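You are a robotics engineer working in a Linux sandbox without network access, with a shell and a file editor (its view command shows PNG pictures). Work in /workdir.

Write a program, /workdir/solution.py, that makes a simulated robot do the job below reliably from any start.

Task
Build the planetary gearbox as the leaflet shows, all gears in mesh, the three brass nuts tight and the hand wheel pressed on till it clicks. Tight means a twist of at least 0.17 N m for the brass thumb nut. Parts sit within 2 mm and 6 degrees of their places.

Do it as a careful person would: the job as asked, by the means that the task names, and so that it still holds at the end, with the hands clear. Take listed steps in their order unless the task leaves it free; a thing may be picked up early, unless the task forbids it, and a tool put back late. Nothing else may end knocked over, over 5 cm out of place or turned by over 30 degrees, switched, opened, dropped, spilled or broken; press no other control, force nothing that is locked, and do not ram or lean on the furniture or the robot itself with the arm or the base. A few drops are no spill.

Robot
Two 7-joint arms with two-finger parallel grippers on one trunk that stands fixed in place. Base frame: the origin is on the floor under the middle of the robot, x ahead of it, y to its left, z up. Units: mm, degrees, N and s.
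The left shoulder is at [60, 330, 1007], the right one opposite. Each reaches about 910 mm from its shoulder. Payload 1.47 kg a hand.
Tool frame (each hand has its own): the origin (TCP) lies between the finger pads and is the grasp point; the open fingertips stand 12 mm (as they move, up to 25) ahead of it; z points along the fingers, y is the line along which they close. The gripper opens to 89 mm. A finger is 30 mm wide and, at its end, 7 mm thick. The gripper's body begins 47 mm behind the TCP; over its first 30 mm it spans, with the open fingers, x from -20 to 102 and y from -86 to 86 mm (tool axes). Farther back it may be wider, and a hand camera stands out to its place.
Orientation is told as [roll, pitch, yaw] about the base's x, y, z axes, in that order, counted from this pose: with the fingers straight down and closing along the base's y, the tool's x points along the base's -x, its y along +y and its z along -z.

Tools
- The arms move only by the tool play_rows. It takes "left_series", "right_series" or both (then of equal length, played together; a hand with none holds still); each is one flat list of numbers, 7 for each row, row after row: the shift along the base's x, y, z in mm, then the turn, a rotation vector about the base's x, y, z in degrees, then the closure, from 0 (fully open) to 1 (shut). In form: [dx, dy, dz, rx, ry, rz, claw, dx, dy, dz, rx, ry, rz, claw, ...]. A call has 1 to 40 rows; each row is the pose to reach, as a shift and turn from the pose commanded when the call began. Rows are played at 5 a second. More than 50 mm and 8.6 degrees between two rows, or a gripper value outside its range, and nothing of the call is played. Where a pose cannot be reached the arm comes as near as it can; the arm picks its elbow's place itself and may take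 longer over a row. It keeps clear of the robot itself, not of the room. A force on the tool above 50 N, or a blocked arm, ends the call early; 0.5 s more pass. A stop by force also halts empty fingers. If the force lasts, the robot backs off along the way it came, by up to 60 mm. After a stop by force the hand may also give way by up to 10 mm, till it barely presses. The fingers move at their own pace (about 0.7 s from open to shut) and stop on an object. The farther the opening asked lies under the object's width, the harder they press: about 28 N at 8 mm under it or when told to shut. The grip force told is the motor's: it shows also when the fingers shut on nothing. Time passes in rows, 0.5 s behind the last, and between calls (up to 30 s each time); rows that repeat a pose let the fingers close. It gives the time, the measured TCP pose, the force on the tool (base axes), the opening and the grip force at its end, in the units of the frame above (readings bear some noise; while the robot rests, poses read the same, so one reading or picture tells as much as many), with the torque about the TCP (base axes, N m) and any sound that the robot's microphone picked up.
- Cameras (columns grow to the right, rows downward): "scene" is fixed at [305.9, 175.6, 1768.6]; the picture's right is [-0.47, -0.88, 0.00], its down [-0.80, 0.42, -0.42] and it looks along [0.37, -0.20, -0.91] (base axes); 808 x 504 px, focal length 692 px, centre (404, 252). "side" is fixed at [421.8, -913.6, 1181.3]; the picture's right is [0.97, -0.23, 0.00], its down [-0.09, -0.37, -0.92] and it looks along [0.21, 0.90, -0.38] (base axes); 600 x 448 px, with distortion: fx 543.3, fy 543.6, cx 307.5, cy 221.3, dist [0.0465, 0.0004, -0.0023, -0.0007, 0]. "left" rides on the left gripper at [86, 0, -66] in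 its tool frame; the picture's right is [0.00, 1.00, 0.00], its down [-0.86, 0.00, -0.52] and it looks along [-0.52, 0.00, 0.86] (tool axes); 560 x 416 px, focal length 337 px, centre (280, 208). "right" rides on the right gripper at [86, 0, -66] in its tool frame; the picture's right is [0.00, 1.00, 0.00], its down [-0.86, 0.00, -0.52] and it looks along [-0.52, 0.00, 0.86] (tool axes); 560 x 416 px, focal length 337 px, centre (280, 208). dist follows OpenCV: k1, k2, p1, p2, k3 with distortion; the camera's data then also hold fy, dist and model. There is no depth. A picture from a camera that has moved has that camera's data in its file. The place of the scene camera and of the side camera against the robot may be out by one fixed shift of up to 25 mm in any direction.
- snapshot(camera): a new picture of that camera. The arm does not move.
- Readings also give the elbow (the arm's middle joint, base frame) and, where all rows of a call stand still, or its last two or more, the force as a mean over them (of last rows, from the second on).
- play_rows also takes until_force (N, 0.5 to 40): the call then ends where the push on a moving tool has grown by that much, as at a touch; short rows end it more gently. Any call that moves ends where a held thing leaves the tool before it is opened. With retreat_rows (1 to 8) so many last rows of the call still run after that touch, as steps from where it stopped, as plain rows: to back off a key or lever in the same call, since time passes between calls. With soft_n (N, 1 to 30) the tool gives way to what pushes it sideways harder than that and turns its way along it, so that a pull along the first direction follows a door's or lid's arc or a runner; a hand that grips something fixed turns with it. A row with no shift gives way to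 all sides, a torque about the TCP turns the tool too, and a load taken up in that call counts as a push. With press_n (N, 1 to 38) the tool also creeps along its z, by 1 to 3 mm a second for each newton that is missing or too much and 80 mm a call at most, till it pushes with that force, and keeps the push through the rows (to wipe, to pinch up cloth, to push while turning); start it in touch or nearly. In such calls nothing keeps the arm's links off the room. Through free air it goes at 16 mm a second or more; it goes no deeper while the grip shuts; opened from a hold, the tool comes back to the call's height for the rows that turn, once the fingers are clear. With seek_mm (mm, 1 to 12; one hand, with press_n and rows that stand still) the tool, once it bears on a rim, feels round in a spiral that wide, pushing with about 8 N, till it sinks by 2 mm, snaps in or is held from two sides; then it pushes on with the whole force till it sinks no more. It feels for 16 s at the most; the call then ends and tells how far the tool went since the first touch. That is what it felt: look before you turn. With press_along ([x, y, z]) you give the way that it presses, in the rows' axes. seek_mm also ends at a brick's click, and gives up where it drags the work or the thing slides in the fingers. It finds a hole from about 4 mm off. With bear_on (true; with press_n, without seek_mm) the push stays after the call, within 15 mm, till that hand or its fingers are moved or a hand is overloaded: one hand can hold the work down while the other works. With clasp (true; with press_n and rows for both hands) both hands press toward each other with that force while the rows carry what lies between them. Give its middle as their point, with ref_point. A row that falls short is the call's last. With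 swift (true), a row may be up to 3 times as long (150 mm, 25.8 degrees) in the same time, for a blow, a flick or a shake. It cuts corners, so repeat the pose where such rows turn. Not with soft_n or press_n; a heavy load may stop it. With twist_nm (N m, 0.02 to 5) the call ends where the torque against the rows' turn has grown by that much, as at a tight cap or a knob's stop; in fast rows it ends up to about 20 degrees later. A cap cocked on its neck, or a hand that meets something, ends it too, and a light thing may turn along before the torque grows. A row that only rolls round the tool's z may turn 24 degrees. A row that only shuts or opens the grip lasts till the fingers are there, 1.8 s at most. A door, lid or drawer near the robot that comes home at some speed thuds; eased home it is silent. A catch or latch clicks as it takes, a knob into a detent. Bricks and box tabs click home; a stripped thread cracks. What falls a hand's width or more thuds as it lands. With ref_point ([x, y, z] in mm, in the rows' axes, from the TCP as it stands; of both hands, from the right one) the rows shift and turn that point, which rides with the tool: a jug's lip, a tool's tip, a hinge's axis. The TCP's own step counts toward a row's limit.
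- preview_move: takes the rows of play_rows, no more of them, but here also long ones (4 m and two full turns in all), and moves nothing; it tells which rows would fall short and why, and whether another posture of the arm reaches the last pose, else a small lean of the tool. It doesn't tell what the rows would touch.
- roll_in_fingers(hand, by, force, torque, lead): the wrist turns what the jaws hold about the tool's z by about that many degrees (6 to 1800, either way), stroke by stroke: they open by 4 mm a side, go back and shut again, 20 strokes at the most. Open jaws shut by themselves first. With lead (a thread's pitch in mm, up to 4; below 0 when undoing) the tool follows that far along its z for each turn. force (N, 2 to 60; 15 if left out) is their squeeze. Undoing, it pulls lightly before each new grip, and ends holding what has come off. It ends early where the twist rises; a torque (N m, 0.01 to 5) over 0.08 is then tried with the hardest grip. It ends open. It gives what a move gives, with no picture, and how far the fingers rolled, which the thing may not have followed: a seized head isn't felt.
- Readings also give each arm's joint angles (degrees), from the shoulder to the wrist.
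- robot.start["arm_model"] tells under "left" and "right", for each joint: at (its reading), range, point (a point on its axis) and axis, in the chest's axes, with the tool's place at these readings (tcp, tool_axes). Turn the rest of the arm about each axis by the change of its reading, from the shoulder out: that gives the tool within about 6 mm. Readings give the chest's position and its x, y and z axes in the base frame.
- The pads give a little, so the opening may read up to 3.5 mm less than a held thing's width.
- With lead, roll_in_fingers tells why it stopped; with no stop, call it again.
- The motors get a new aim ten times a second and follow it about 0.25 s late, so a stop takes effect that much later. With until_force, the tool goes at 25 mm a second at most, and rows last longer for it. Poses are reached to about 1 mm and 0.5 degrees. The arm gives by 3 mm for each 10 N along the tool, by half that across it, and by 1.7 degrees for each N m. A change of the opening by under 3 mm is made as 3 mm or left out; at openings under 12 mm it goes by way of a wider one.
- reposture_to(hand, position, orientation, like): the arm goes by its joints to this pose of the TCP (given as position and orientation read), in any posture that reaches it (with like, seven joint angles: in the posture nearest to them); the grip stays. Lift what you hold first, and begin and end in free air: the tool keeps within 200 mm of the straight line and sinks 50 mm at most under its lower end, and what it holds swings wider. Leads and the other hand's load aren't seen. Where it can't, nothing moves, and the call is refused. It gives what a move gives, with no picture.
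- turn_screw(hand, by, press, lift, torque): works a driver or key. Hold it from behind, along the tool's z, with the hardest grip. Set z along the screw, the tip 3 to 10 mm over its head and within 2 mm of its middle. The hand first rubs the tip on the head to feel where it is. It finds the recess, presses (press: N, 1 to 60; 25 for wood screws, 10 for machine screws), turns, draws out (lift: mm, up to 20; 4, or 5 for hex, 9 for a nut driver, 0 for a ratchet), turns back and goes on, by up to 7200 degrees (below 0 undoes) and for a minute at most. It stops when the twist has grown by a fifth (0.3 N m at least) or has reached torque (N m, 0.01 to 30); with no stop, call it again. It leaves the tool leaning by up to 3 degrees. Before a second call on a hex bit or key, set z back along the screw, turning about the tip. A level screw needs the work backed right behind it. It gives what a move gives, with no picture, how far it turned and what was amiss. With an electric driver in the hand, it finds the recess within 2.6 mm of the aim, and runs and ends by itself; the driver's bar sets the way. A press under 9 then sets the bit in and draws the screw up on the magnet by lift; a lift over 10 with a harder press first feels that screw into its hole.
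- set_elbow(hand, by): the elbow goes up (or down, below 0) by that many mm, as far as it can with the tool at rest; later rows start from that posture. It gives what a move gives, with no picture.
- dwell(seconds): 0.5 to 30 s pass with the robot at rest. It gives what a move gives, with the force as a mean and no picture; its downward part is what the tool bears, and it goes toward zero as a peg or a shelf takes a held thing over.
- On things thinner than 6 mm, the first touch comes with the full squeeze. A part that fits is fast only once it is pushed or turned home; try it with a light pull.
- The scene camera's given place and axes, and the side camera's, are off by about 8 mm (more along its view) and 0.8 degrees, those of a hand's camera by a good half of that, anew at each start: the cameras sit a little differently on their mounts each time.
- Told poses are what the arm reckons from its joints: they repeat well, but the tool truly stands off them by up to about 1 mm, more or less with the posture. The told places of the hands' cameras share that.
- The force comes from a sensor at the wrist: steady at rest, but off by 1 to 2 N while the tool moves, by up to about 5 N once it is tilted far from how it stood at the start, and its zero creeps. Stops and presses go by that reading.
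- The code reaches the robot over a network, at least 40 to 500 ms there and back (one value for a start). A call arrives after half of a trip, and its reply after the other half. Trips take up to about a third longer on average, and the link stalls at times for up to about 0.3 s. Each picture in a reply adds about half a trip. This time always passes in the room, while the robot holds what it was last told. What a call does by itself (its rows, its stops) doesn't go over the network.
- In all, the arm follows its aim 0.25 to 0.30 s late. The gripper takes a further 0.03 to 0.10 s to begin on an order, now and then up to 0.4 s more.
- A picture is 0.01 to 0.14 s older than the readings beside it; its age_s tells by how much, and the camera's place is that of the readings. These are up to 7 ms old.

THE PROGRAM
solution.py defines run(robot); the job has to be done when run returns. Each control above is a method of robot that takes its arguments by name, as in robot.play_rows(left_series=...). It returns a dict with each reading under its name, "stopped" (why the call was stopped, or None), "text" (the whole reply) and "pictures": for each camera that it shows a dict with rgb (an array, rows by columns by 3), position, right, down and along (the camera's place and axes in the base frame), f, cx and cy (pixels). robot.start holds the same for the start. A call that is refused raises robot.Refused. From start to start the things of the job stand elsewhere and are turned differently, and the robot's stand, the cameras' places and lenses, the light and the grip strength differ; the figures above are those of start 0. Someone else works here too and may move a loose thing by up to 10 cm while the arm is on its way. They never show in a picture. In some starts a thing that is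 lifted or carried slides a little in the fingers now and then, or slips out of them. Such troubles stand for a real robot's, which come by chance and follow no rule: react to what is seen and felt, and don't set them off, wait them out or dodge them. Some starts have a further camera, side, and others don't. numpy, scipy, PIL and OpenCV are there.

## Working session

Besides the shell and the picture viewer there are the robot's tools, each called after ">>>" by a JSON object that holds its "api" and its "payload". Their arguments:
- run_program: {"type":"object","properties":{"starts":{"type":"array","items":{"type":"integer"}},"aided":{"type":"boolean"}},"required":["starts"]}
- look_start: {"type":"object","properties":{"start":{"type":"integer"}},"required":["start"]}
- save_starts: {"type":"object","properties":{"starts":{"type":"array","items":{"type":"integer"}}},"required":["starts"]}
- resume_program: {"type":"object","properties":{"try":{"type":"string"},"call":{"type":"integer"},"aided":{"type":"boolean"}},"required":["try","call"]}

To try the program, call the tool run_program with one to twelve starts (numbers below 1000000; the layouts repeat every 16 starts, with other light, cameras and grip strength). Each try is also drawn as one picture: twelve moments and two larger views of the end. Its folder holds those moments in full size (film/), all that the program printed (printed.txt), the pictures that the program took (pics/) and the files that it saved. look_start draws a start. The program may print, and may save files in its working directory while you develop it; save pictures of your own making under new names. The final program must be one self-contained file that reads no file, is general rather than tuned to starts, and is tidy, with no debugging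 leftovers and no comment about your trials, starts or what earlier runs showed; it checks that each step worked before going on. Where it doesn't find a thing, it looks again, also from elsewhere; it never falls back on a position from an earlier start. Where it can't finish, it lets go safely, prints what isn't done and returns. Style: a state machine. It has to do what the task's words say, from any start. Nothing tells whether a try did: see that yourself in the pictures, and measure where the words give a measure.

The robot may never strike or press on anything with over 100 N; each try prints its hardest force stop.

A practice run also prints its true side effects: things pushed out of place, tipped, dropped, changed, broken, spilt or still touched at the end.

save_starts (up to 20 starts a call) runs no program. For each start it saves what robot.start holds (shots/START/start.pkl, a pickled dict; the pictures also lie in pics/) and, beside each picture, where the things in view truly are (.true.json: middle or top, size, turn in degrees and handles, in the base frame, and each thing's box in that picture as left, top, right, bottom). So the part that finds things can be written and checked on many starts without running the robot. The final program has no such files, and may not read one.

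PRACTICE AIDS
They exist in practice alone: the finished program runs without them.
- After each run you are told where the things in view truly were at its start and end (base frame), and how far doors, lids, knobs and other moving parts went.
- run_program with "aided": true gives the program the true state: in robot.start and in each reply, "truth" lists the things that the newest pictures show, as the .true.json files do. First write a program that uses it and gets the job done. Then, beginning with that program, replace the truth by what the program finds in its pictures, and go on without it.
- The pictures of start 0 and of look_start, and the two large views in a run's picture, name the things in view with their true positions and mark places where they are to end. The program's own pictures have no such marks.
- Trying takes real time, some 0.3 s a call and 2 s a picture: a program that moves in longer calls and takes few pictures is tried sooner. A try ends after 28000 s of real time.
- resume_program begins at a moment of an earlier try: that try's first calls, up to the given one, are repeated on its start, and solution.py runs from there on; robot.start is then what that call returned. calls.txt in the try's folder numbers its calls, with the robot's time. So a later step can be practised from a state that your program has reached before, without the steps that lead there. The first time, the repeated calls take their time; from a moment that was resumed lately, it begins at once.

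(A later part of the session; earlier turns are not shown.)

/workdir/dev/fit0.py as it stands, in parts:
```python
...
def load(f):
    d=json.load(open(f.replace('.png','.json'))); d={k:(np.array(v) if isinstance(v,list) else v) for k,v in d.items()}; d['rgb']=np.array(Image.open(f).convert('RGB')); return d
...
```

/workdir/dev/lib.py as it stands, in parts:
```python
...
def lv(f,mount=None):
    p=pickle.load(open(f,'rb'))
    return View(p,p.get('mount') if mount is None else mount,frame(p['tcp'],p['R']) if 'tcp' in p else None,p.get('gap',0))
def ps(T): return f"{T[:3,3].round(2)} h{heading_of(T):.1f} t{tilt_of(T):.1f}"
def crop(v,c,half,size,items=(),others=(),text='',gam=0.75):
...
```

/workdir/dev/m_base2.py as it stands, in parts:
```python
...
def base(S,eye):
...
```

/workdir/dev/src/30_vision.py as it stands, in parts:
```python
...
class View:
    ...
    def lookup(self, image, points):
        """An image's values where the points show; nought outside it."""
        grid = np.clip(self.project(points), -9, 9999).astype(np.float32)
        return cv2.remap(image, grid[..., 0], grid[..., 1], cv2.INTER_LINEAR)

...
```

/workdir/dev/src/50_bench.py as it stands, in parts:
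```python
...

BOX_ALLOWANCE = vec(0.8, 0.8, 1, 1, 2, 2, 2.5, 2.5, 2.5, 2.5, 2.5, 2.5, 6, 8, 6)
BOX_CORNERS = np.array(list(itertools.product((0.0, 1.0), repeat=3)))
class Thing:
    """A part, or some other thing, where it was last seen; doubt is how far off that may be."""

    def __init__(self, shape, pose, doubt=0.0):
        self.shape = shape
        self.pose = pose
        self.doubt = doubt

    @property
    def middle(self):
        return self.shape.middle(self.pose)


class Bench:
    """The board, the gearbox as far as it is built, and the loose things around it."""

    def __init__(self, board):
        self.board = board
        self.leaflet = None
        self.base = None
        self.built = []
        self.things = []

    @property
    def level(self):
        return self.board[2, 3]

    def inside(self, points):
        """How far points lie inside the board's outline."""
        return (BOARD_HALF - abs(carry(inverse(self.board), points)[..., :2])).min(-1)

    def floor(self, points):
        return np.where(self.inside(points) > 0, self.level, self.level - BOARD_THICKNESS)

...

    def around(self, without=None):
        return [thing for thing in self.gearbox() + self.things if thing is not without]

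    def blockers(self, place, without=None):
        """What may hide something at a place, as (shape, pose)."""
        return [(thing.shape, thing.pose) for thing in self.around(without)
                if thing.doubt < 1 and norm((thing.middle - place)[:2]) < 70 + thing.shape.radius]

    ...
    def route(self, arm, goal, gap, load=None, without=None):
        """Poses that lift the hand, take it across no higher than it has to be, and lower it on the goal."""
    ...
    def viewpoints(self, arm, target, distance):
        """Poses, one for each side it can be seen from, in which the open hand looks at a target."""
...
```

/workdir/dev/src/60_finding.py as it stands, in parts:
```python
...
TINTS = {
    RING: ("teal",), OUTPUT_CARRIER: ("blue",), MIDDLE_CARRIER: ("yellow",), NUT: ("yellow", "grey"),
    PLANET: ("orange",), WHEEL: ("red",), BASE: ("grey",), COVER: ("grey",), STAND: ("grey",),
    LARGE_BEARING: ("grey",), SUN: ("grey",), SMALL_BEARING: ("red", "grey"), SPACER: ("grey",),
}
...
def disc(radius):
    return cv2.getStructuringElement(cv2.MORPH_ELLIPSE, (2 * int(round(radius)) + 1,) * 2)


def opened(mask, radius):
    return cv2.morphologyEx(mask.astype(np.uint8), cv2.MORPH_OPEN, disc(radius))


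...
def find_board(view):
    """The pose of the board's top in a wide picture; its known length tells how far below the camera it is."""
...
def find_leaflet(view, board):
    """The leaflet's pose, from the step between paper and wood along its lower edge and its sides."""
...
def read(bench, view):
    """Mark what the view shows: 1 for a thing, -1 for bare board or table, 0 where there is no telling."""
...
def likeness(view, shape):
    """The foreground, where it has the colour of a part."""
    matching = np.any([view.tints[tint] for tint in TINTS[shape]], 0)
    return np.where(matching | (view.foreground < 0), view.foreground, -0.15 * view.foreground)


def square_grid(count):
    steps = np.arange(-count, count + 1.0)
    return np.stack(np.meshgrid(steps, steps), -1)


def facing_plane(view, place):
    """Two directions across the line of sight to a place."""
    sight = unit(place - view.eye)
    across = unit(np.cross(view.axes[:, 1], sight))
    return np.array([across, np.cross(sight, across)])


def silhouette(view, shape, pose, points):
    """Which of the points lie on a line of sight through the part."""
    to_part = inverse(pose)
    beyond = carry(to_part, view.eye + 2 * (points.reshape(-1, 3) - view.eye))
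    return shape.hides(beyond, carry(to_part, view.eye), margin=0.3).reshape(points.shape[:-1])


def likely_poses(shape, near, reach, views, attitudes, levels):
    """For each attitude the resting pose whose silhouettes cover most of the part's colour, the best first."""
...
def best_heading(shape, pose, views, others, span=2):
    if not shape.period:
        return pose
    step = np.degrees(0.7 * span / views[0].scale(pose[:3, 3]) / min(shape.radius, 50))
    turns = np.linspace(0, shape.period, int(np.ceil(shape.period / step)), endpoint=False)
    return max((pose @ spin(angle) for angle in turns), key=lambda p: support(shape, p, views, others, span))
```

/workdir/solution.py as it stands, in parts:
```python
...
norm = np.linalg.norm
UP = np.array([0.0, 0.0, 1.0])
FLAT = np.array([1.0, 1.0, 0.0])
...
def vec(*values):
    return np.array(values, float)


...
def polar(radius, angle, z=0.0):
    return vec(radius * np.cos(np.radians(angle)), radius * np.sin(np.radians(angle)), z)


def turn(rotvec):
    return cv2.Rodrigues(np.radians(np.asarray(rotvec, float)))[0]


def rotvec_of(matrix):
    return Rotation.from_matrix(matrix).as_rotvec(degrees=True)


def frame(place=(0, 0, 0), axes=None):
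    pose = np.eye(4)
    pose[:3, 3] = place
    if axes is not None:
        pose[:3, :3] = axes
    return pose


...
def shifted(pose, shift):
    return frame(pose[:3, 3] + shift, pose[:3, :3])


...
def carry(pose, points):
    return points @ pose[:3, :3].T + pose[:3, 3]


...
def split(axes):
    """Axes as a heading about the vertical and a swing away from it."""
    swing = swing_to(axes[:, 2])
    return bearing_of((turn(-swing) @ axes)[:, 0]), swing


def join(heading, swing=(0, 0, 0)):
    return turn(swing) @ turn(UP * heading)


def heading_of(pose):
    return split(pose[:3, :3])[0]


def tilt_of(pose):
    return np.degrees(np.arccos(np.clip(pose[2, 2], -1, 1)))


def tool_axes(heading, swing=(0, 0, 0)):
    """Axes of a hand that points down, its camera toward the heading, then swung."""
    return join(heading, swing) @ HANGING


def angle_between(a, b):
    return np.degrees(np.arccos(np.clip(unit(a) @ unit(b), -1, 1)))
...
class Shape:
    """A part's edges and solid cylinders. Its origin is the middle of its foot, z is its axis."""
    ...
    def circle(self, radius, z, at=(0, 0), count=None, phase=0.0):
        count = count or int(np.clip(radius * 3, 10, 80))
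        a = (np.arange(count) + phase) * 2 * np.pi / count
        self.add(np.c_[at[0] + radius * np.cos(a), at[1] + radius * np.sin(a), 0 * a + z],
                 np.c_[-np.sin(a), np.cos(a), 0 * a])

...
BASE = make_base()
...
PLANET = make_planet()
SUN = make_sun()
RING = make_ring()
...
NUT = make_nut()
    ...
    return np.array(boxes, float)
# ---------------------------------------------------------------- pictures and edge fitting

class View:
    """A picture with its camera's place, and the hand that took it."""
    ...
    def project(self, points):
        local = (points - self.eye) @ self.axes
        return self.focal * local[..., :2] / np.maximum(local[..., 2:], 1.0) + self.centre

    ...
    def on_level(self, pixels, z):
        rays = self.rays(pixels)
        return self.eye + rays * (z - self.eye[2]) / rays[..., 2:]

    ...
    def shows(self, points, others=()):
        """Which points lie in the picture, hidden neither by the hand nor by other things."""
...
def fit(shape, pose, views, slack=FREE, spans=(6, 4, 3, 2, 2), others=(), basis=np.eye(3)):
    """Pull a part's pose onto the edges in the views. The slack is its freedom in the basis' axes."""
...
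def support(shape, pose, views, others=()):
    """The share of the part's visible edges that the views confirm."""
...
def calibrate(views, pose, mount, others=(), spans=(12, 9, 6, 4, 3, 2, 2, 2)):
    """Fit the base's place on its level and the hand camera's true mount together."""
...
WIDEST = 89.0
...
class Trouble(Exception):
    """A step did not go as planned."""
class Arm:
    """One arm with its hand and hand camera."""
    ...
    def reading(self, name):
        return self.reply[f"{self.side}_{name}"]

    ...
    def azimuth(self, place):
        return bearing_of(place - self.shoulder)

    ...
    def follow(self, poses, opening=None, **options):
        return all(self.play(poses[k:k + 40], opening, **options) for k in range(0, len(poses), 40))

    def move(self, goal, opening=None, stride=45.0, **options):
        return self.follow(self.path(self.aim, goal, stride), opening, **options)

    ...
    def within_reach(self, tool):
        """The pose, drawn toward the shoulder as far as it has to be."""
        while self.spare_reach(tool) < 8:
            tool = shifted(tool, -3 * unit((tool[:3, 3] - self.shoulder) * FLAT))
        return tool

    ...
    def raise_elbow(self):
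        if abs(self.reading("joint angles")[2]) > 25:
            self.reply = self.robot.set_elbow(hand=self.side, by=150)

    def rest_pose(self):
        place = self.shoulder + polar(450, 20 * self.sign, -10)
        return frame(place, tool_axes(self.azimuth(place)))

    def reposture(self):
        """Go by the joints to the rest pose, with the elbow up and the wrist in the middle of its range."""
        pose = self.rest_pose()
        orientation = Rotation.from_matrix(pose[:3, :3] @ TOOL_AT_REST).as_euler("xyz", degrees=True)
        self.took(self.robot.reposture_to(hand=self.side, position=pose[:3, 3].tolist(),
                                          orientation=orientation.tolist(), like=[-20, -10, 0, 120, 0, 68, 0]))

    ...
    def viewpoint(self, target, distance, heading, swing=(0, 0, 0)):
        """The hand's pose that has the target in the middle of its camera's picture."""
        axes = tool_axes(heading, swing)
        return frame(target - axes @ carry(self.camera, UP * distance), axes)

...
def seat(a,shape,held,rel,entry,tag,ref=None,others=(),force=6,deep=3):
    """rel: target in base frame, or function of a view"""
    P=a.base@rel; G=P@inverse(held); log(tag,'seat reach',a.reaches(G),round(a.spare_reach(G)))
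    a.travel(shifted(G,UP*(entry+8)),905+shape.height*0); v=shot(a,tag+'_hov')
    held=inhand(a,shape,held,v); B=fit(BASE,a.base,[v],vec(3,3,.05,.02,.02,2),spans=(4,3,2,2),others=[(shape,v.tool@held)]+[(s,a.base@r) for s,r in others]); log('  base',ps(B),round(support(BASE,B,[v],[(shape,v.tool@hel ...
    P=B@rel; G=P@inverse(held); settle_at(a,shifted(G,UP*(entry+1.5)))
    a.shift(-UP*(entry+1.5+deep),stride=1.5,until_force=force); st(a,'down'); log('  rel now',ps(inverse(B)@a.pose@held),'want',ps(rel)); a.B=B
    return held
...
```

View /tmp/a.png

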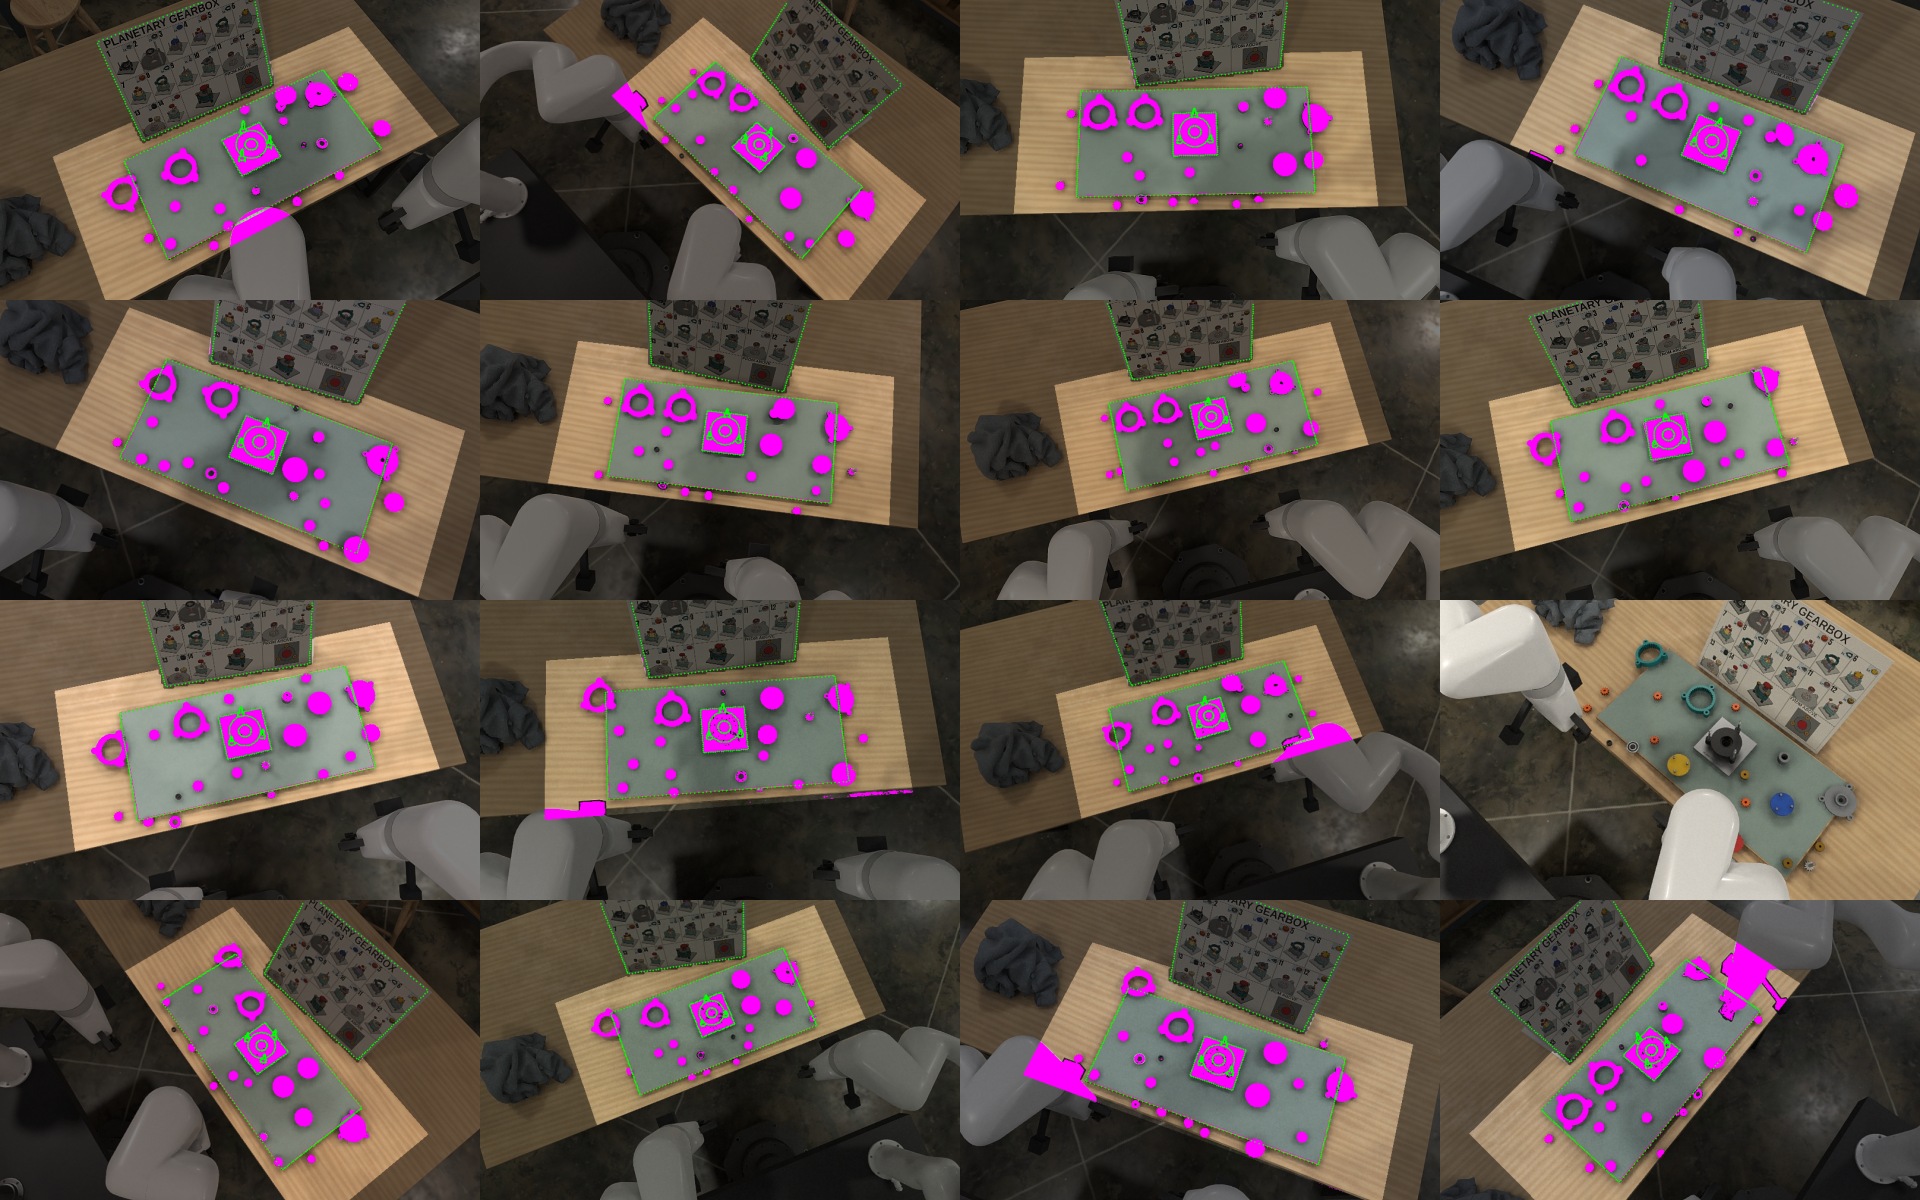

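```bash
cd /workdir/dev; cat >> src/60_finding.py <<'E'


def filling(shape, pose, views):
    """How well the part's colour fills its silhouettes, from -1 to 1, and the area so filled in each view."""
    step, middle = max(0.7, shape.size / 16), shape.middle(pose)
    filled = total = 0
    for view in views:
        plane = middle + square_grid(int(shape.size / step) + 2) @ facing_plane(view, middle) * step
        values = view.lookup(likeness(view, shape), plane)[silhouette(view, shape, pose, plane)]
        filled, total = filled + values.sum(), total + np.maximum(abs(values), 0.2).sum()
    return filled / max(total, 1), filled * step ** 2 / len(views)


def refine(shape, pose, views, others):
    """Fit a rough pose to the edges. One view alone cannot tell a part's height."""
    slack = vec(6, 6, 4 if len(views) > 1 else 0.2, 6, 6, 20)
    wide = int(np.clip(3 * views[0].scale(pose[:3, 3]), 3, 8))
    pose = fit(shape, best_heading(shape, pose, views, others, wide), views, slack, (wide, wide, 3), others)
    return fit(shape, best_heading(shape, pose, views, others), views, slack, (3, 2, 2, 2), others)


class Match:
    """A pose of a part, rated by how well the views bear it out."""

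    def __init__(self, shape, pose, views, others):
        self.shape, self.pose = shape, pose
        self.support = support(shape, pose, views, others)
        self.fill, self.area = filling(shape, pose, views)
        self.merit = self.support + 0.4 * self.fill + 0.35 * np.log(max(self.area, 1))

    @property
    def likely(self):
        return self.support > 0.36 and self.fill > 0.35

    @property
    def sure(self):
        return self.support > 0.55 and self.fill > 0.6


@functools.lru_cache
def leaning(shape):
    steepest = 30 if shape.radius > 45 else 90 if shape.reversible else 135
    tilts = list(range(15, steepest + 1, 15))
    flipped = [] if shape.reversible else [turn((180, 0, 0))]
    return [turn(polar(tilt, way)) for tilt in tilts for way in range(0, 360, 20)] + flipped


def search(bench, shape, near, reach, views, attitudes, without=None):
    """The best match of a part lying near a place in one of the attitudes."""
    levels = {bench.level - BOARD_THICKNESS} if bench.inside(near) < reach + shape.size else set()
    levels |= {bench.level} if bench.inside(near) > -reach - shape.size else set()
    if bench.base and norm((near - bench.base.middle)[:2]) < 85 + reach:
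        levels |= {bench.level + z for z in range(10, int(bench.top - bench.level) + 5, 8)}
    poses = []
    for pose in likely_poses(shape, near, reach, views, attitudes, levels):
        if len(poses) < 4 and all(angle_between(pose[:3, 2], other[:3, 2]) > 22 for other in poses):
            poses.append(pose)
    others = bench.blockers(near, without)
    return max((Match(shape, refine(shape, pose, views, others), views, others) for pose in poses),
               key=lambda match: match.merit)


def views_of(bench, place, radius, views, without=None):
    """Up to three views that show a place well, from sides that differ."""
    points = place + np.array([polar(radius * 0.7, angle) for angle in range(0, 360, 45)])
    others = [item for item in bench.blockers(place, without) if norm((item[1][:3, 3] - place)[:2]) > radius]
    rated = [(view.shows(points, others).mean(), view) for view in views]
    rated = [(share * view.scale(place), view) for share, view in rated if share > 0.6]
    chosen = []
    for _, view in sorted(rated, key=lambda item: -item[0]):
        if len(chosen) < 3 and all(angle_between(view.eye - place, other.eye - place) > 10 for other in chosen):
            chosen.append(view)
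    return chosen


def stamp(mask, view, thing):
    """Mark the pixels that a thing accounts for."""
    points = carry(thing.pose, thing.shape.skin)
    radius = (3.5 + thing.doubt) * view.scale(thing.middle)
    pixels = view.project(points)
    pixels = pixels[((pixels > -radius) & (pixels < view.size + radius)).all(1)]
    for x, y in np.unique(np.round(pixels / 2).astype(int), axis=0) * 2:
        cv2.circle(mask, (int(x), int(y)), int(radius + 1.5), 1, -1)


class Blob:
    """A patch of one colour that nothing known accounts for."""

    def __init__(self, bench, view, tint, mask):
        self.view, self.tint, self.mask = view, tint, mask
        pixels = np.argwhere(mask)[:, ::-1]
        self.spots = view.on_level(pixels, float(bench.floor(view.on_level(pixels.mean(0), bench.level))) + 9)
        self.place = self.spots.mean(0)
        self.radius = norm(self.spots - self.place, axis=1).max()
        self.area = len(pixels) / view.scale(self.place) ** 2
        self.cut = (view.foreground[cv2.dilate(mask.astype(np.uint8), disc(2)) > 0] == 0).mean() > 0.02


def blobs_in(bench, view, explained):
    scale = view.scale(view.on_level(view.centre, bench.level))
    fresh = (view.foreground > 0) & (explained == 0)
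    found = []
    for tint, area in view.tints.items():
        mask = cv2.morphologyEx((fresh & area).astype(np.uint8), cv2.MORPH_CLOSE, disc(1.2 * scale))
        count, labels, stats, _ = cv2.connectedComponentsWithStats(opened(mask, 1.6 * scale))
        found += [Blob(bench, view, tint, labels == k) for k in range(1, count) if stats[k, 4] > 45 * scale ** 2]
    return [blob for blob in found if blob.area > 70 and view.on_side[blob.mask].mean() < 0.8]


def identify(bench, blob, views):
    """The best match of any part that a blob may belong to."""
    shapes = [shape for shape, tints in TINTS.items()
              if blob.tint in tints and shape is not BASE and blob.area > 0.25 * shape.radius ** 2]
    views = views_of(bench, blob.place, min(blob.radius, 15), views) or [blob.view]
    matches = []
    for upright in (True, False):
        for shape in shapes:
            reach = min(abs(blob.radius - shape.radius), 30) + shape.height / 3 + 5
            matches.append(search(bench, shape, blob.place, reach, views, [np.eye(3)] if upright else leaning(shape)))
        best = max((match for match in matches if match.likely), key=lambda match: match.merit, default=None)
        if best and best.sure and best.area > 0.6 * blob.area and tilt_of(best.pose) < 25:
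            break
    return best


def clutter(bench, blob):
    """A stand-in for something that is no part of the job, to keep the hands off it."""
    shape = Shape("clutter", min(1.5 * blob.radius, 45))
    outline = np.unique(np.round((blob.spots - blob.place)[:, :2] / 4), axis=0) * 4
    shape.skin = np.array([(x, y, z) for x, y in outline for z in np.linspace(2, shape.height, 5)])
    return Thing(shape, frame(blob.place - UP * 9), doubt=2.0)


def still_there(bench, thing, views):
    """Whether the views leave room for a thing where it was; two of them also correct its pose."""
    views = views_of(bench, thing.middle, min(thing.shape.radius, 30), views, thing)
    if not views or thing.shape not in TINTS:
        return not views
    if len(views) == 1:
        return filling(thing.shape, thing.pose, views)[0] > 0
    others = bench.blockers(thing.middle, thing)
    match = Match(thing.shape, fit(thing.shape, thing.pose, views, vec(3, 3, 2, 4, 4, 6), (5, 3, 2, 2), others),
                  views, others)
    if match.likely:
        thing.pose = match.pose
    return match.likely


def update(bench, views):
    """Bring the loose things up to date with what the views show."""
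    bench.things = [thing for thing in bench.things if still_there(bench, thing, views)]
    explained = {view: np.zeros(view.light.shape, np.uint8) for view in views}
    for view, thing in itertools.product(views, bench.around()):
        stamp(explained[view], view, thing)
    blobs = [blob for view in views for blob in blobs_in(bench, view, explained[view])]
    unknown = []
    for blob in sorted(blobs, key=lambda blob: (blob.cut, blob.tint == "grey", -blob.area)):
        if (explained[blob.view][blob.mask] > 0).mean() > 0.5:
            continue
        if sum(norm(other.place - blob.place) < 15 for other in unknown) > 1:
            continue
        match = identify(bench, blob, views)
        if match and not bench.overlaps(match.shape, match.pose):
            thing = bench.add(match.shape, match.pose)
            for view in views:
                stamp(explained[view], view, thing)
        else:
            unknown.append(blob)
    for blob in unknown:
        if blob.area > 200 and (explained[blob.view][blob.mask] > 0).mean() < 0.3:
            bench.things.append(clutter(bench, blob))
E
python3 - <<'E'
p='/workdir/dev/src/50_bench.py'; s=open(p).read()
s=s.replace('''    def around(self''','''    @property
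    def top(self):
        """The height of the gearbox's top, not counting the studs and the shaft."""
        heights = [seat[2, 3] + shape.height for shape, seat in self.built if shape is not SUN]
        return self.level + max(heights + [HOUSING_TOP])

    def loose(self, shape):
        return [thing for thing in self.things if thing.shape is shape]

    def add(self, shape, pose):
        """Note a part; if that makes one too many of its kind, the one noted longest ago has been moved."""
        same = self.loose(shape)
        if same and len(same) + sum(item[0] is shape for item in self.built) >= COUNTS.get(shape, 1):
            same[0].doubt = STALE
        self.things.append(Thing(shape, pose))
        return self.things[-1]

    def overlaps(self, shape, pose):
        """Whether a part in this pose would take the place of something known."""
        return any(norm(thing.middle - shape.middle(pose)) < 0.5 * min(thing.shape.radius, shape.radius)
                   for thing in self.around() if thing.shape in GRIPS)

    def around(self''')
s=s.replace('BOX_ALLOWANCE =','''HOUSING_TOP = 36.4
COUNTS = {PLANET: 6, RING: 2, NUT: 3}
STALE = 1.5
BOX_ALLOWANCE =''',1)
open(p,'w').write(s)
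E
cat > src/70_setup.py <<'E'
# ---------------------------------------------------------------- getting about and looking


class Worker:
    """Both arms at the bench: moving about safely and looking at things."""

    def __init__(self, robot):
        self.robot = robot
        self.arms = [Arm(robot, "left"), Arm(robot, "right")]
        self.bench = None

    def travel(self, arm, goal, opening=None, load=None, without=None):
        """Take the hand to a pose over everything in the way, with the other arm parked."""
        for other in self.arms:
            if other is not arm and norm(other.aim[:3, 3] - other.rest_pose()[:3, 3]) > 30:
                self.park(other)
        gap = arm.gap if opening is None else max(opening, arm.gap)
        if not arm.follow(self.bench.route(arm, goal, gap, load, without), opening):
            raise Trouble(f"the {arm.side} arm did not get through")

    def park(self, arm):
        if not arm.follow(self.bench.route(arm, arm.rest_pose(), arm.gap)):
            raise Trouble(f"the {arm.side} arm did not get back")
        if abs(arm.reading("joint angles")[2]) > 15:
            arm.reposture()

    def look(self, arm):
        view = arm.look()
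        read(self.bench, view)
        return view

    def look_from(self, arm, pose, opening=WIDEST):
        self.travel(arm, pose, opening)
        return self.look(arm)

    def overhead(self, arm, target, distance, lean=31):
        """A pose with the camera more or less straight above a target."""
        return arm.within_reach(arm.viewpoint(target, distance, arm.azimuth(target), arm.lean(target, lean)))

    def wide_views(self):
        """Views of the whole bench: from the scene camera first, then from the raised hands."""
        for _ in range(2):
            yield View(self.robot.snapshot(camera="scene")["pictures"]["scene"])
        for arm in self.arms:
            ahead = arm.shoulder * (1, 0, 1) + (540, 0, 200)
            if arm.move(arm.within_reach(frame(ahead, tool_axes(0, (0, -38, 0)))), 0):
                yield arm.look()
            arm.reposture()

    def find_bench(self):
        for view in self.wide_views():
            board = find_board(view)
            if board is not None:
                bench = Bench(board)
                bench.leaflet = find_leaflet(view, board)
                read(bench, view)
                match = find_base(bench, view, board[:3, 3], 200, [0])
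                if match.likely:
                    bench.base = Thing(BASE, match.pose)
                    self.bench = bench
                    return
        raise Trouble("the board and the base are not to be seen")

    def calibrate_hand(self, arm):
        """Find the hand camera's true mount from views all round the base."""
        bench = self.bench
        for distance in (330, 290, 370):
            views = [self.look_from(arm, self.overhead(arm, bench.base.pose[:3, 3], distance))]
            match = find_base(bench, views[0], bench.base.pose[:3, 3], 120, range(-45, 46, 15))
            if not match.likely:
                continue
            bench.move_all(shifted(np.eye(4), match.pose[:3, 3] - bench.base.pose[:3, 3]))
            target = carry(match.pose, UP * HOUSING_TOP)
            views += [self.look_from(arm, pose) for pose in bench.viewpoints(arm, target, 215)[::2]]
            pose, arm.mount = calibrate(views, level_pose(match.pose), arm.mount)
            if len(views) > 3 and min(support(BASE, pose, [view]) for view in views) > 0.4:
                bench.move_all(shifted(np.eye(4), pose[:3, 3] - bench.base.pose[:3, 3]))
                bench.base.pose = pose
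                return views
            arm.mount = np.eye(4)
        raise Trouble(f"the {arm.side} camera could not be set on the base")

    def survey_poses(self, arm, shift=0):
        places = [(-192, 110, 310, 22), (-192, 330, 310, 22), (60, 330, 330, 31), (60, 110, 330, 31)]
        return [self.overhead(arm, carry(self.bench.board, vec(x, arm.sign * (y + shift), 0)), distance, lean)
                for x, y, distance, lean in places]


def level_pose(pose):
    return frame(pose[:3, 3], join(heading_of(pose)))


def find_base(bench, view, near, reach, heights):
    """The best match of the base in one view, standing at one of the heights above the board as known."""
    matches = []
    for height in heights:
        level = bench.level + height
        middle = view.on_level(view.project(near * FLAT + UP * (bench.level + 20)), level + 20) + UP * 22
        pose = likely_poses(BASE, middle, reach, [view], [np.eye(3)], [level])[0]
        slack = vec(30, 30, 15 if len(heights) > 1 else 0.1, 0.1, 0.1, 30)
        for span in (6, 3):
            pose = fit(BASE, best_heading(BASE, pose, [view], (), span), [view], slack, (span, span, 3, 2))
        matches.append(Match(BASE, pose, [view], ()))
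    return max(matches, key=lambda match: match.support)
E
python3 - <<'E'
p='/workdir/dev/src/50_bench.py'; s=open(p).read()
s=s.replace('''    def inside(self''','''    def move_all(self, change):
        """Correct where the whole bench stands."""
        self.board, self.leaflet = change @ self.board, change @ self.leaflet
        for thing in [self.base] + self.things:
            thing.pose = change @ thing.pose

    def inside(self''')
open(p,'w').write(s)
E
cat > xdev.py <<'E'
# ---- dev helpers
import pickle, traceback, time
np.set_printoptions(suppress=True, precision=2, linewidth=200)
LOG=open('log.txt','w')
def log(*a): print(*a,file=LOG,flush=True)
def ps(T): return f"{T[:3,3].round(2)} h{heading_of(T):.1f} t{tilt_of(T):.1f}"
def st(a,tag,text=False):
    r=a.reply; log(f"  {tag} t{r['clock']} p{a.pose[:3,3]} F{a.force} M{a.reading('moment')} g{a.gap}/{a.reading('gripper_force')}",(r['stopped'] or '')[:60],{k:v for k,v in r.items() if not k.startswith(('left','right','chest','stopped','text','clock','pict','truth','arm_model'))} or '')
    if text: log('    TEXT',r['text'].split('left_position')[0][:420].replace('\n',' | '))
NPIC=[0]
def _look(a):
    p=a.robot.snapshot(camera=a.side)['pictures'][a.side]; T=a.pose; NPIC[0]+=1
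    q={k:v for k,v in p.items() if k!='rgb'}; q['png']=cv2.imencode('.png',p['rgb'])[1]
    pickle.dump(dict(q,tcp=T[:3,3],R=T[:3,:3],gap=a.gap,mount=a.mount,side=a.side),open(f'v{NPIC[0]:03d}.pkl','wb')); v=View(p,a.mount,T,a.gap); v.n=NPIC[0]; return v
Arm.look=_look
E
cat > mk.sh <<'E'
#!/bin/sh
# mk.sh expfile : build a dev solution.py
cd /workdir/dev; cat src/*.py xdev.py "$@" > ../solution.py; python3 -c "compile(open('/workdir/solution.py').read(),'s','exec')"
E
python3 - <<'E'
p='/workdir/dev/lib.py'; s=open(p).read()
s=s.replace("    p=pickle.load(open(f,'rb'))\n","    p=pickle.load(open(f,'rb'))\n    if 'png' in p: p['rgb']=cv2.imdecode(p['png'],1)\n")
open(p,'w').write(s)
E
cat > exp4.py <<'E'
def run(robot):
    try: go(robot)
    except Exception: log(traceback.format_exc()); print('EXC')
def go(robot):
    w=Worker(robot); S={}
    for a in w.arms: a.reposture()
    w.find_bench(); log('scene',ps(w.bench.board),ps(w.bench.base.pose))
    for a in w.arms:
        V=w.calibrate_hand(a); log(a.side,len(V),ps(w.bench.base.pose),a.mount[:3,3],rotvec_of(a.mount[:3,:3]),[round(support(BASE,w.bench.base.pose,[v]),2) for v in V],a.reply['clock'])
        U=[w.look_from(a,p,0) for p in w.survey_poses(a)]
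        S[a.side]=dict(cal=[v.n for v in V],sur=[v.n for v in U],mount=a.mount,base=w.bench.base.pose)
    pickle.dump(dict(S,board=w.bench.board,leaflet=w.bench.leaflet),open('S.pkl','wb')); w.park(a); log(a.reply['clock'])
E
./mk.sh exp4.py; df -h /workdir | tail -1
```

```text
/dev/vda        252G  1.9G   80G   3% /
```

>>> {"api": "run_program", "payload": {"starts": [0,1,2,3,4,5,6,7]}}

```text
start 0: the program ran to its end; ended at 124 s after 41 calls; force stops 0; side effects: none; picture: runs/013_start0/film.png
truly, at the start (base frame, mm): gearbox base middle [715.0, -70.0, 796.0], turned -90.0 degrees; large bearing middle [638.0, -250.0, 758.0], turned -5.0 degrees; output carrier middle [812.0, -235.0, 771.0], turned -98.0 degrees; middle carrier middle [775.0, -430.0, 754.0], turned -84.0 degrees; planet gear middle [553.0, 82.0, 759.0], turned -173.0 degrees; planet gear middle [663.0, 179.0, 759.0], turned 100.0 degrees; planet gear middle [530.0, 135.0, 745.0], turned 161.0 degrees; planet gear middle [623.0, 272.0, 745.0], turned -153.0 degrees; planet gear middle [581.0, 228.0, 759.0], turned 10.0 degrees; planet gear middle [604.0, 80.0, 759.0], turned -5.0 degrees; ring gear middle [762.0, 293.0, 756.0], turned -24.0 degrees; ring gear middle [750.0, 130.0, 763.0], turned -1.0 degrees; input sun gear middle [602.0, -23.0, 778.0], turned 128.0 degrees; gearbox cover middle [785.0, -328.0, 761.0], turned -90.0 degrees; small bearing middle [748.0, -192.0, 757.0], turned -41.0 degrees; shaft spacer middle [658.0, -204.0, 759.0], turned -68.0 degrees
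truly, at the end (base frame, mm): gearbox base middle [715.0, -70.0, 796.0], turned -90.0 degrees; large bearing middle [638.0, -250.0, 758.0], turned -5.0 degrees; output carrier middle [812.0, -235.0, 771.0], turned -98.0 degrees; middle carrier middle [775.0, -430.0, 754.0], turned -84.0 degrees; planet gear middle [553.0, 82.0, 759.0], turned -173.0 degrees; planet gear middle [663.0, 179.0, 759.0], turned 100.0 degrees; planet gear middle [530.0, 135.0, 745.0], turned 161.0 degrees; planet gear middle [623.0, 272.0, 745.0], turned -153.0 degrees; planet gear middle [581.0, 228.0, 759.0], turned 10.0 degrees; planet gear middle [604.0, 80.0, 759.0], turned -5.0 degrees; ring gear middle [762.0, 293.0, 756.0], turned -24.0 degrees; ring gear middle [750.0, 130.0, 763.0], turned -1.0 degrees; input sun gear middle [602.0, -23.0, 778.0], turned 128.0 degrees; gearbox cover middle [785.0, -328.0, 761.0], turned -90.0 degrees; small bearing middle [748.0, -192.0, 757.0], turned -41.0 degrees; shaft spacer middle [658.0, -204.0, 759.0], turned -68.0 degrees

start 1: the program ran to its end; ended at 128 s after 52 calls; force stops 0; side effects: none; picture: runs/013_start1/film.png
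truly, at the start (base frame, mm): gearbox base middle [715.0, -120.0, 796.0], turned -90.0 degrees; large bearing middle [816.0, -182.0, 758.0], turned 16.0 degrees; output carrier middle [788.0, -255.0, 773.0], turned -65.0 degrees; middle carrier middle [660.0, -301.0, 768.0], turned 139.0 degrees; planet gear middle [527.0, 116.0, 745.0], turned 17.0 degrees; planet gear middle [769.0, 230.0, 745.0], turned -59.0 degrees; planet gear middle [701.0, 163.0, 759.0], turned -61.0 degrees; planet gear middle [617.0, 229.0, 745.0], turned -75.0 degrees; planet gear middle [626.0, 167.0, 759.0], turned -30.0 degrees; planet gear middle [604.0, 30.0, 759.0], turned -5.0 degrees; ring gear middle [783.0, 142.0, 763.0], turned -90.0 degrees; ring gear middle [796.0, 31.0, 763.0], turned 87.0 degrees; input sun gear middle [529.0, -252.0, 764.0], turned 67.0 degrees; gearbox cover middle [801.0, -468.0, 757.0], turned 30.0 degrees; small bearing middle [560.0, -76.0, 757.0], turned 135.0 degrees; shaft spacer middle [527.0, 39.0, 745.0], turned 153.0 degrees
truly, at the end (base frame, mm): gearbox base middle [715.0, -120.0, 796.0], turned -90.0 degrees; large bearing middle [816.0, -182.0, 758.0], turned 16.0 degrees; output carrier middle [788.0, -255.0, 773.0], turned -65.0 degrees; middle carrier middle [660.0, -301.0, 768.0], turned 139.0 degrees; planet gear middle [527.0, 116.0, 745.0], turned 17.0 degrees; planet gear middle [769.0, 230.0, 745.0], turned -59.0 degrees; planet gear middle [701.0, 163.0, 759.0], turned -61.0 degrees; planet gear middle [617.0, 229.0, 745.0], turned -75.0 degrees; planet gear middle [626.0, 167.0, 759.0], turned -30.0 degrees; planet gear middle [604.0, 30.0, 759.0], turned -5.0 degrees; ring gear middle [783.0, 142.0, 763.0], turned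 -90.0 degrees; ring gear middle [796.0, 31.0, 763.0], turned 87.0 degrees; input sun gear middle [529.0, -252.0, 764.0], turned 67.0 degrees; gearbox cover middle [801.0, -468.0, 757.0], turned 30.0 degrees; small bearing middle [560.0, -76.0, 757.0], turned 135.0 degrees; shaft spacer middle [527.0, 39.0, 745.0], turned 153.0 degrees

start 2: the program ran to its end; ended at 132 s after 53 calls; force stops 0; side effects: none; picture: runs/013_start2/film.png
truly, at the start (base frame, mm): gearbox base middle [715.0, 30.0, 796.0], turned -90.0 degrees; large bearing middle [542.0, 176.0, 753.0], turned -52.0 degrees; output carrier middle [811.0, -193.0, 771.0], turned 100.0 degrees; middle carrier middle [625.0, -209.0, 768.0], turned -10.0 degrees; planet gear middle [610.0, 46.0, 759.0], turned 48.0 degrees; planet gear middle [785.0, 377.0, 745.0], turned 174.0 degrees; planet gear middle [655.0, 214.0, 759.0], turned -116.0 degrees; planet gear middle [583.0, 397.0, 745.0], turned -142.0 degrees; planet gear middle [528.0, 242.0, 745.0], turned 172.0 degrees; planet gear middle [604.0, 180.0, 759.0], turned -5.0 degrees; ring gear middle [783.0, 292.0, 763.0], turned -90.0 degrees; ring gear middle [783.0, 167.0, 763.0], turned -90.0 degrees; input sun gear middle [747.0, -172.0, 778.0], turned 95.0 degrees; gearbox cover middle [756.0, -313.0, 757.0], turned -177.0 degrees; small bearing middle [524.0, -78.0, 743.0], turned 177.0 degrees; shaft spacer middle [680.0, -93.0, 759.0], turned 109.0 degrees
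truly, at the end (base frame, mm): gearbox base middle [715.0, 30.0, 796.0], turned -90.0 degrees; large bearing middle [542.0, 176.0, 753.0], turned -52.0 degrees; output carrier middle [811.0, -193.0, 771.0], turned 100.0 degrees; middle carrier middle [625.0, -209.0, 768.0], turned -10.0 degrees; planet gear middle [610.0, 46.0, 759.0], turned 48.0 degrees; planet gear middle [785.0, 377.0, 745.0], turned 174.0 degrees; planet gear middle [655.0, 214.0, 759.0], turned -116.0 degrees; planet gear middle [583.0, 397.0, 745.0], turned -142.0 degrees; planet gear middle [528.0, 242.0, 745.0], turned 172.0 degrees; planet gear middle [604.0, 180.0, 759.0], turned -5.0 degrees; ring gear middle [783.0, 292.0, 763.0], turned -90.0 degrees; ring gear middle [783.0, 167.0, 763.0], turned -90.0 degrees; input sun gear middle [747.0, -172.0, 778.0], turned 95.0 degrees; gearbox cover middle [756.0, -313.0, 757.0], turned -177.0 degrees; small bearing middle [524.0, -78.0, 743.0], turned 177.0 degrees; shaft spacer middle [680.0, -93.0, 759.0], turned 109.0 degrees
EXC

start 3: the program ran to its end; ended at 151 s after 62 calls; force stops 0; side effects: none; picture: runs/013_start3/film.png
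truly, at the start (base frame, mm): gearbox base middle [715.0, -120.0, 796.0], turned -90.0 degrees; large bearing middle [680.0, -256.0, 758.0], turned -137.0 degrees; output carrier middle [806.0, -285.0, 771.0], turned -134.0 degrees; middle carrier middle [722.0, -487.0, 754.0], turned 69.0 degrees; planet gear middle [755.0, 227.0, 745.0], turned 114.0 degrees; planet gear middle [702.0, 102.0, 759.0], turned -59.0 degrees; planet gear middle [811.0, -187.0, 759.0], turned 142.0 degrees; planet gear middle [615.0, 230.0, 745.0], turned 68.0 degrees; planet gear middle [549.0, 243.0, 745.0], turned -55.0 degrees; planet gear middle [604.0, 30.0, 759.0], turned -5.0 degrees; ring gear middle [783.0, 142.0, 763.0], turned -90.0 degrees; ring gear middle [783.0, 17.0, 763.0], turned -90.0 degrees; input sun gear middle [617.0, -273.0, 778.0], turned -147.0 degrees; gearbox cover middle [785.0, -378.0, 761.0], turned -90.0 degrees; small bearing middle [532.0, -267.0, 743.0], turned 144.0 degrees; shaft spacer middle [531.0, -308.0, 745.0], turned 31.0 degrees
truly, at the end (base frame, mm): gearbox base middle [715.0, -120.0, 796.0], turned -90.0 degrees; large bearing middle [680.0, -256.0, 758.0], turned -137.0 degrees; output carrier middle [806.0, -285.0, 771.0], turned -134.0 degrees; middle carrier middle [722.0, -487.0, 754.0], turned 69.0 degrees; planet gear middle [755.0, 227.0, 745.0], turned 114.0 degrees; planet gear middle [702.0, 102.0, 759.0], turned -59.0 degrees; planet gear middle [811.0, -187.0, 759.0], turned 142.0 degrees; planet gear middle [615.0, 230.0, 745.0], turned 68.0 degrees; planet gear middle [549.0, 243.0, 745.0], turned -55.0 degrees; planet gear middle [604.0, 30.0, 759.0], turned -5.0 degrees; ring gear middle [783.0, 142.0, 763.0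], turned -90.0 degrees; ring gear middle [783.0, 17.0, 763.0], turned -90.0 degrees; input sun gear middle [617.0, -273.0, 778.0], turned -147.0 degrees; gearbox cover middle [785.0, -378.0, 761.0], turned -90.0 degrees; small bearing middle [532.0, -267.0, 743.0], turned 144.0 degrees; shaft spacer middle [531.0, -308.0, 745.0], turned 31.0 degrees

start 4: the program ran to its end; ended at 112 s after 42 calls; force stops 0; side effects: none; picture: runs/013_start4/film.png
truly, at the start (base frame, mm): gearbox base middle [715.0, -170.0, 796.0], turned -90.0 degrees; large bearing middle [600.0, -85.0, 758.0], turned -90.0 degrees; output carrier middle [557.0, -480.0, 771.0], turned 158.0 degrees; middle carrier middle [686.0, -278.0, 768.0], turned -85.0 degrees; planet gear middle [668.0, 110.0, 759.0], turned -90.0 degrees; planet gear middle [574.0, 33.0, 759.0], turned 36.0 degrees; planet gear middle [578.0, -128.0, 759.0], turned -178.0 degrees; planet gear middle [569.0, 94.0, 759.0], turned -23.0 degrees; planet gear middle [587.0, 177.0, 745.0], turned -166.0 degrees; planet gear middle [604.0, -20.0, 759.0], turned -5.0 degrees; ring gear middle [767.0, 128.0, 763.0], turned 144.0 degrees; ring gear middle [795.0, -27.0, 763.0], turned -2.0 degrees; input sun gear middle [624.0, -298.0, 778.0], turned -46.0 degrees; gearbox cover middle [794.0, -471.0, 761.0], turned 1.0 degrees; small bearing middle [636.0, -377.0, 757.0], turned -149.0 degrees; shaft spacer middle [843.0, -225.0, 759.0], turned -176.0 degrees
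truly, at the end (base frame, mm): gearbox base middle [715.0, -170.0, 796.0], turned -90.0 degrees; large bearing middle [600.0, -85.0, 758.0], turned -90.0 degrees; output carrier middle [557.0, -480.0, 771.0], turned 158.0 degrees; middle carrier middle [686.0, -278.0, 768.0], turned -85.0 degrees; planet gear middle [668.0, 110.0, 759.0], turned -90.0 degrees; planet gear middle [574.0, 33.0, 759.0], turned 36.0 degrees; planet gear middle [578.0, -128.0, 759.0], turned -178.0 degrees; planet gear middle [569.0, 94.0, 759.0], turned -23.0 degrees; planet gear middle [587.0, 177.0, 745.0], turned -166.0 degrees; planet gear middle [604.0, -20.0, 759.0], turned -5.0 degrees; ring gear middle [767.0, 128.0, 763.0], turned 144.0 degrees; ring gear middle [795.0, -27.0, 763.0], turned -2.0 degrees; input sun gear middle [624.0, -298.0, 778.0], turned -46.0 degrees; gearbox cover middle [794.0, -471.0, 761.0], turned 1.0 degrees; small bearing middle [636.0, -377.0, 757.0], turned -149.0 degrees; shaft spacer middle [843.0, -225.0, 759.0], turned -176.0 degrees

start 5: the program ran to its end; ended at 91 s after 33 calls; force stops 0; side effects: none; picture: runs/013_start5/film.png
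truly, at the start (base frame, mm): gearbox base middle [715.0, -20.0, 796.0], turned -90.0 degrees; large bearing middle [545.0, 138.0, 754.0], turned -144.0 degrees; output carrier middle [804.0, -182.0, 771.0], turned 121.0 degrees; middle carrier middle [695.0, -155.0, 768.0], turned -100.0 degrees; planet gear middle [776.0, 342.0, 745.0], turned -130.0 degrees; planet gear middle [700.0, 150.0, 759.0], turned -81.0 degrees; planet gear middle [599.0, -109.0, 759.0], turned -144.0 degrees; planet gear middle [553.0, 328.0, 745.0], turned -159.0 degrees; planet gear middle [633.0, 220.0, 759.0], turned 168.0 degrees; planet gear middle [604.0, 130.0, 759.0], turned -5.0 degrees; ring gear middle [783.0, 242.0, 763.0], turned -90.0 degrees; ring gear middle [783.0, 117.0, 763.0], turned -90.0 degrees; input sun gear middle [648.0, -394.0, 764.0], turned 106.0 degrees; gearbox cover middle [766.0, -341.0, 762.0], turned 67.0 degrees; small bearing middle [581.0, -294.0, 757.0], turned 123.0 degrees; shaft spacer middle [644.0, 170.0, 759.0], turned -62.0 degrees
truly, at the end (base frame, mm): gearbox base middle [715.0, -20.0, 796.0], turned -90.0 degrees; large bearing middle [545.0, 138.0, 754.0], turned -144.0 degrees; output carrier middle [804.0, -182.0, 771.0], turned 121.0 degrees; middle carrier middle [695.0, -155.0, 768.0], turned -100.0 degrees; planet gear middle [776.0, 342.0, 745.0], turned -130.0 degrees; planet gear middle [700.0, 150.0, 759.0], turned -81.0 degrees; planet gear middle [599.0, -109.0, 759.0], turned -144.0 degrees; planet gear middle [553.0, 328.0, 745.0], turned -159.0 degrees; planet gear middle [633.0, 220.0, 759.0], turned 168.0 degrees; planet gear middle [604.0, 130.0, 759.0], turned -5.0 degrees; ring gear middle [783.0, 242.0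, 763.0], turned -90.0 degrees; ring gear middle [783.0, 117.0, 763.0], turned -90.0 degrees; input sun gear middle [648.0, -394.0, 764.0], turned 106.0 degrees; gearbox cover middle [766.0, -341.0, 762.0], turned 67.0 degrees; small bearing middle [581.0, -294.0, 757.0], turned 123.0 degrees; shaft spacer middle [644.0, 170.0, 759.0], turned -62.0 degrees
EXC

start 6: the program ran to its end; ended at 85 s after 33 calls; force stops 0; side effects: none; picture: runs/013_start6/film.png
truly, at the start (base frame, mm): gearbox base middle [715.0, -170.0, 796.0], turned -90.0 degrees; large bearing middle [574.0, -328.0, 758.0], turned 147.0 degrees; output carrier middle [818.0, -287.0, 771.0], turned -16.0 degrees; middle carrier middle [664.0, -308.0, 768.0], turned 85.0 degrees; planet gear middle [615.0, -111.0, 759.0], turned -34.0 degrees; planet gear middle [669.0, -13.0, 759.0], turned 158.0 degrees; planet gear middle [804.0, 176.0, 745.0], turned -110.0 degrees; planet gear middle [615.0, 196.0, 745.0], turned 29.0 degrees; planet gear middle [617.0, 161.0, 752.0], turned 173.0 degrees; planet gear middle [604.0, -20.0, 759.0], turned -5.0 degrees; ring gear middle [783.0, 92.0, 763.0], turned -90.0 degrees; ring gear middle [783.0, -33.0, 763.0], turned -90.0 degrees; input sun gear middle [528.0, -243.0, 764.0], turned 94.0 degrees; gearbox cover middle [785.0, -428.0, 761.0], turned -90.0 degrees; small bearing middle [542.0, -410.0, 751.0], turned 85.0 degrees; shaft spacer middle [629.0, -370.0, 759.0], turned -68.0 degrees
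truly, at the end (base frame, mm): gearbox base middle [715.0, -170.0, 796.0], turned -90.0 degrees; large bearing middle [574.0, -328.0, 758.0], turned 147.0 degrees; output carrier middle [818.0, -287.0, 771.0], turned -16.0 degrees; middle carrier middle [664.0, -308.0, 768.0], turned 85.0 degrees; planet gear middle [615.0, -111.0, 759.0], turned -34.0 degrees; planet gear middle [669.0, -13.0, 759.0], turned 158.0 degrees; planet gear middle [804.0, 176.0, 745.0], turned -110.0 degrees; planet gear middle [615.0, 196.0, 745.0], turned 29.0 degrees; planet gear middle [617.0, 161.0, 752.0], turned 173.0 degrees; planet gear middle [604.0, -20.0, 759.0], turned -5.0 degrees; ring gear middle [783.0, 92.0, 763.0], turned -90.0 degrees; ring gear middle [783.0, -33.0, 763.0], turned -90.0 degrees; input sun gear middle [528.0, -243.0, 764.0], turned 94.0 degrees; gearbox cover middle [785.0, -428.0, 761.0], turned -90.0 degrees; small bearing middle [542.0, -410.0, 751.0], turned 85.0 degrees; shaft spacer middle [629.0, -370.0, 759.0], turned -68.0 degrees
EXC

start 7: the program ran to its end; ended at 108 s after 43 calls; force stops 0; side effects: none; picture: runs/013_start7/film.png
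truly, at the start (base frame, mm): gearbox base middle [715.0, -70.0, 796.0], turned -90.0 degrees; large bearing middle [556.0, 96.0, 758.0], turned -87.0 degrees; output carrier middle [601.0, -117.0, 771.0], turned -6.0 degrees; middle carrier middle [695.0, -205.0, 768.0], turned -100.0 degrees; planet gear middle [663.0, 186.0, 759.0], turned -159.0 degrees; planet gear middle [608.0, 20.0, 759.0], turned 165.0 degrees; planet gear middle [816.0, -72.0, 759.0], turned -68.0 degrees; planet gear middle [637.0, 267.0, 745.0], turned -36.0 degrees; planet gear middle [584.0, 219.0, 759.0], turned 132.0 degrees; planet gear middle [604.0, 80.0, 759.0], turned -5.0 degrees; ring gear middle [777.0, 271.0, 759.0], turned -151.0 degrees; ring gear middle [783.0, 67.0, 763.0], turned -90.0 degrees; input sun gear middle [614.0, -422.0, 764.0], turned -66.0 degrees; gearbox cover middle [806.0, -395.0, 760.0], turned 77.0 degrees; small bearing middle [543.0, -50.0, 751.0], turned 81.0 degrees; shaft spacer middle [760.0, -270.0, 759.0], turned 76.0 degrees
truly, at the end (base frame, mm): gearbox base middle [715.0, -70.0, 796.0], turned -90.0 degrees; large bearing middle [556.0, 96.0, 758.0], turned -87.0 degrees; output carrier middle [601.0, -117.0, 771.0], turned -6.0 degrees; middle carrier middle [695.0, -205.0, 768.0], turned -100.0 degrees; planet gear middle [663.0, 186.0, 759.0], turned -159.0 degrees; planet gear middle [608.0, 20.0, 759.0], turned 165.0 degrees; planet gear middle [816.0, -72.0, 759.0], turned -68.0 degrees; planet gear middle [637.0, 267.0, 745.0], turned -36.0 degrees; planet gear middle [584.0, 219.0, 759.0], turned 132.0 degrees; planet gear middle [604.0, 80.0, 759.0], turned -5.0 degrees; ring gear middle [777.0, 271.0, 759.0], turned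 -151.0 degrees; ring gear middle [783.0, 67.0, 763.0], turned -90.0 degrees; input sun gear middle [614.0, -422.0, 764.0], turned -66.0 degrees; gearbox cover middle [806.0, -395.0, 760.0], turned 77.0 degrees; small bearing middle [543.0, -50.0, 751.0], turned 81.0 degrees; shaft spacer middle [760.0, -270.0, 759.0], turned 76.0 degrees
```

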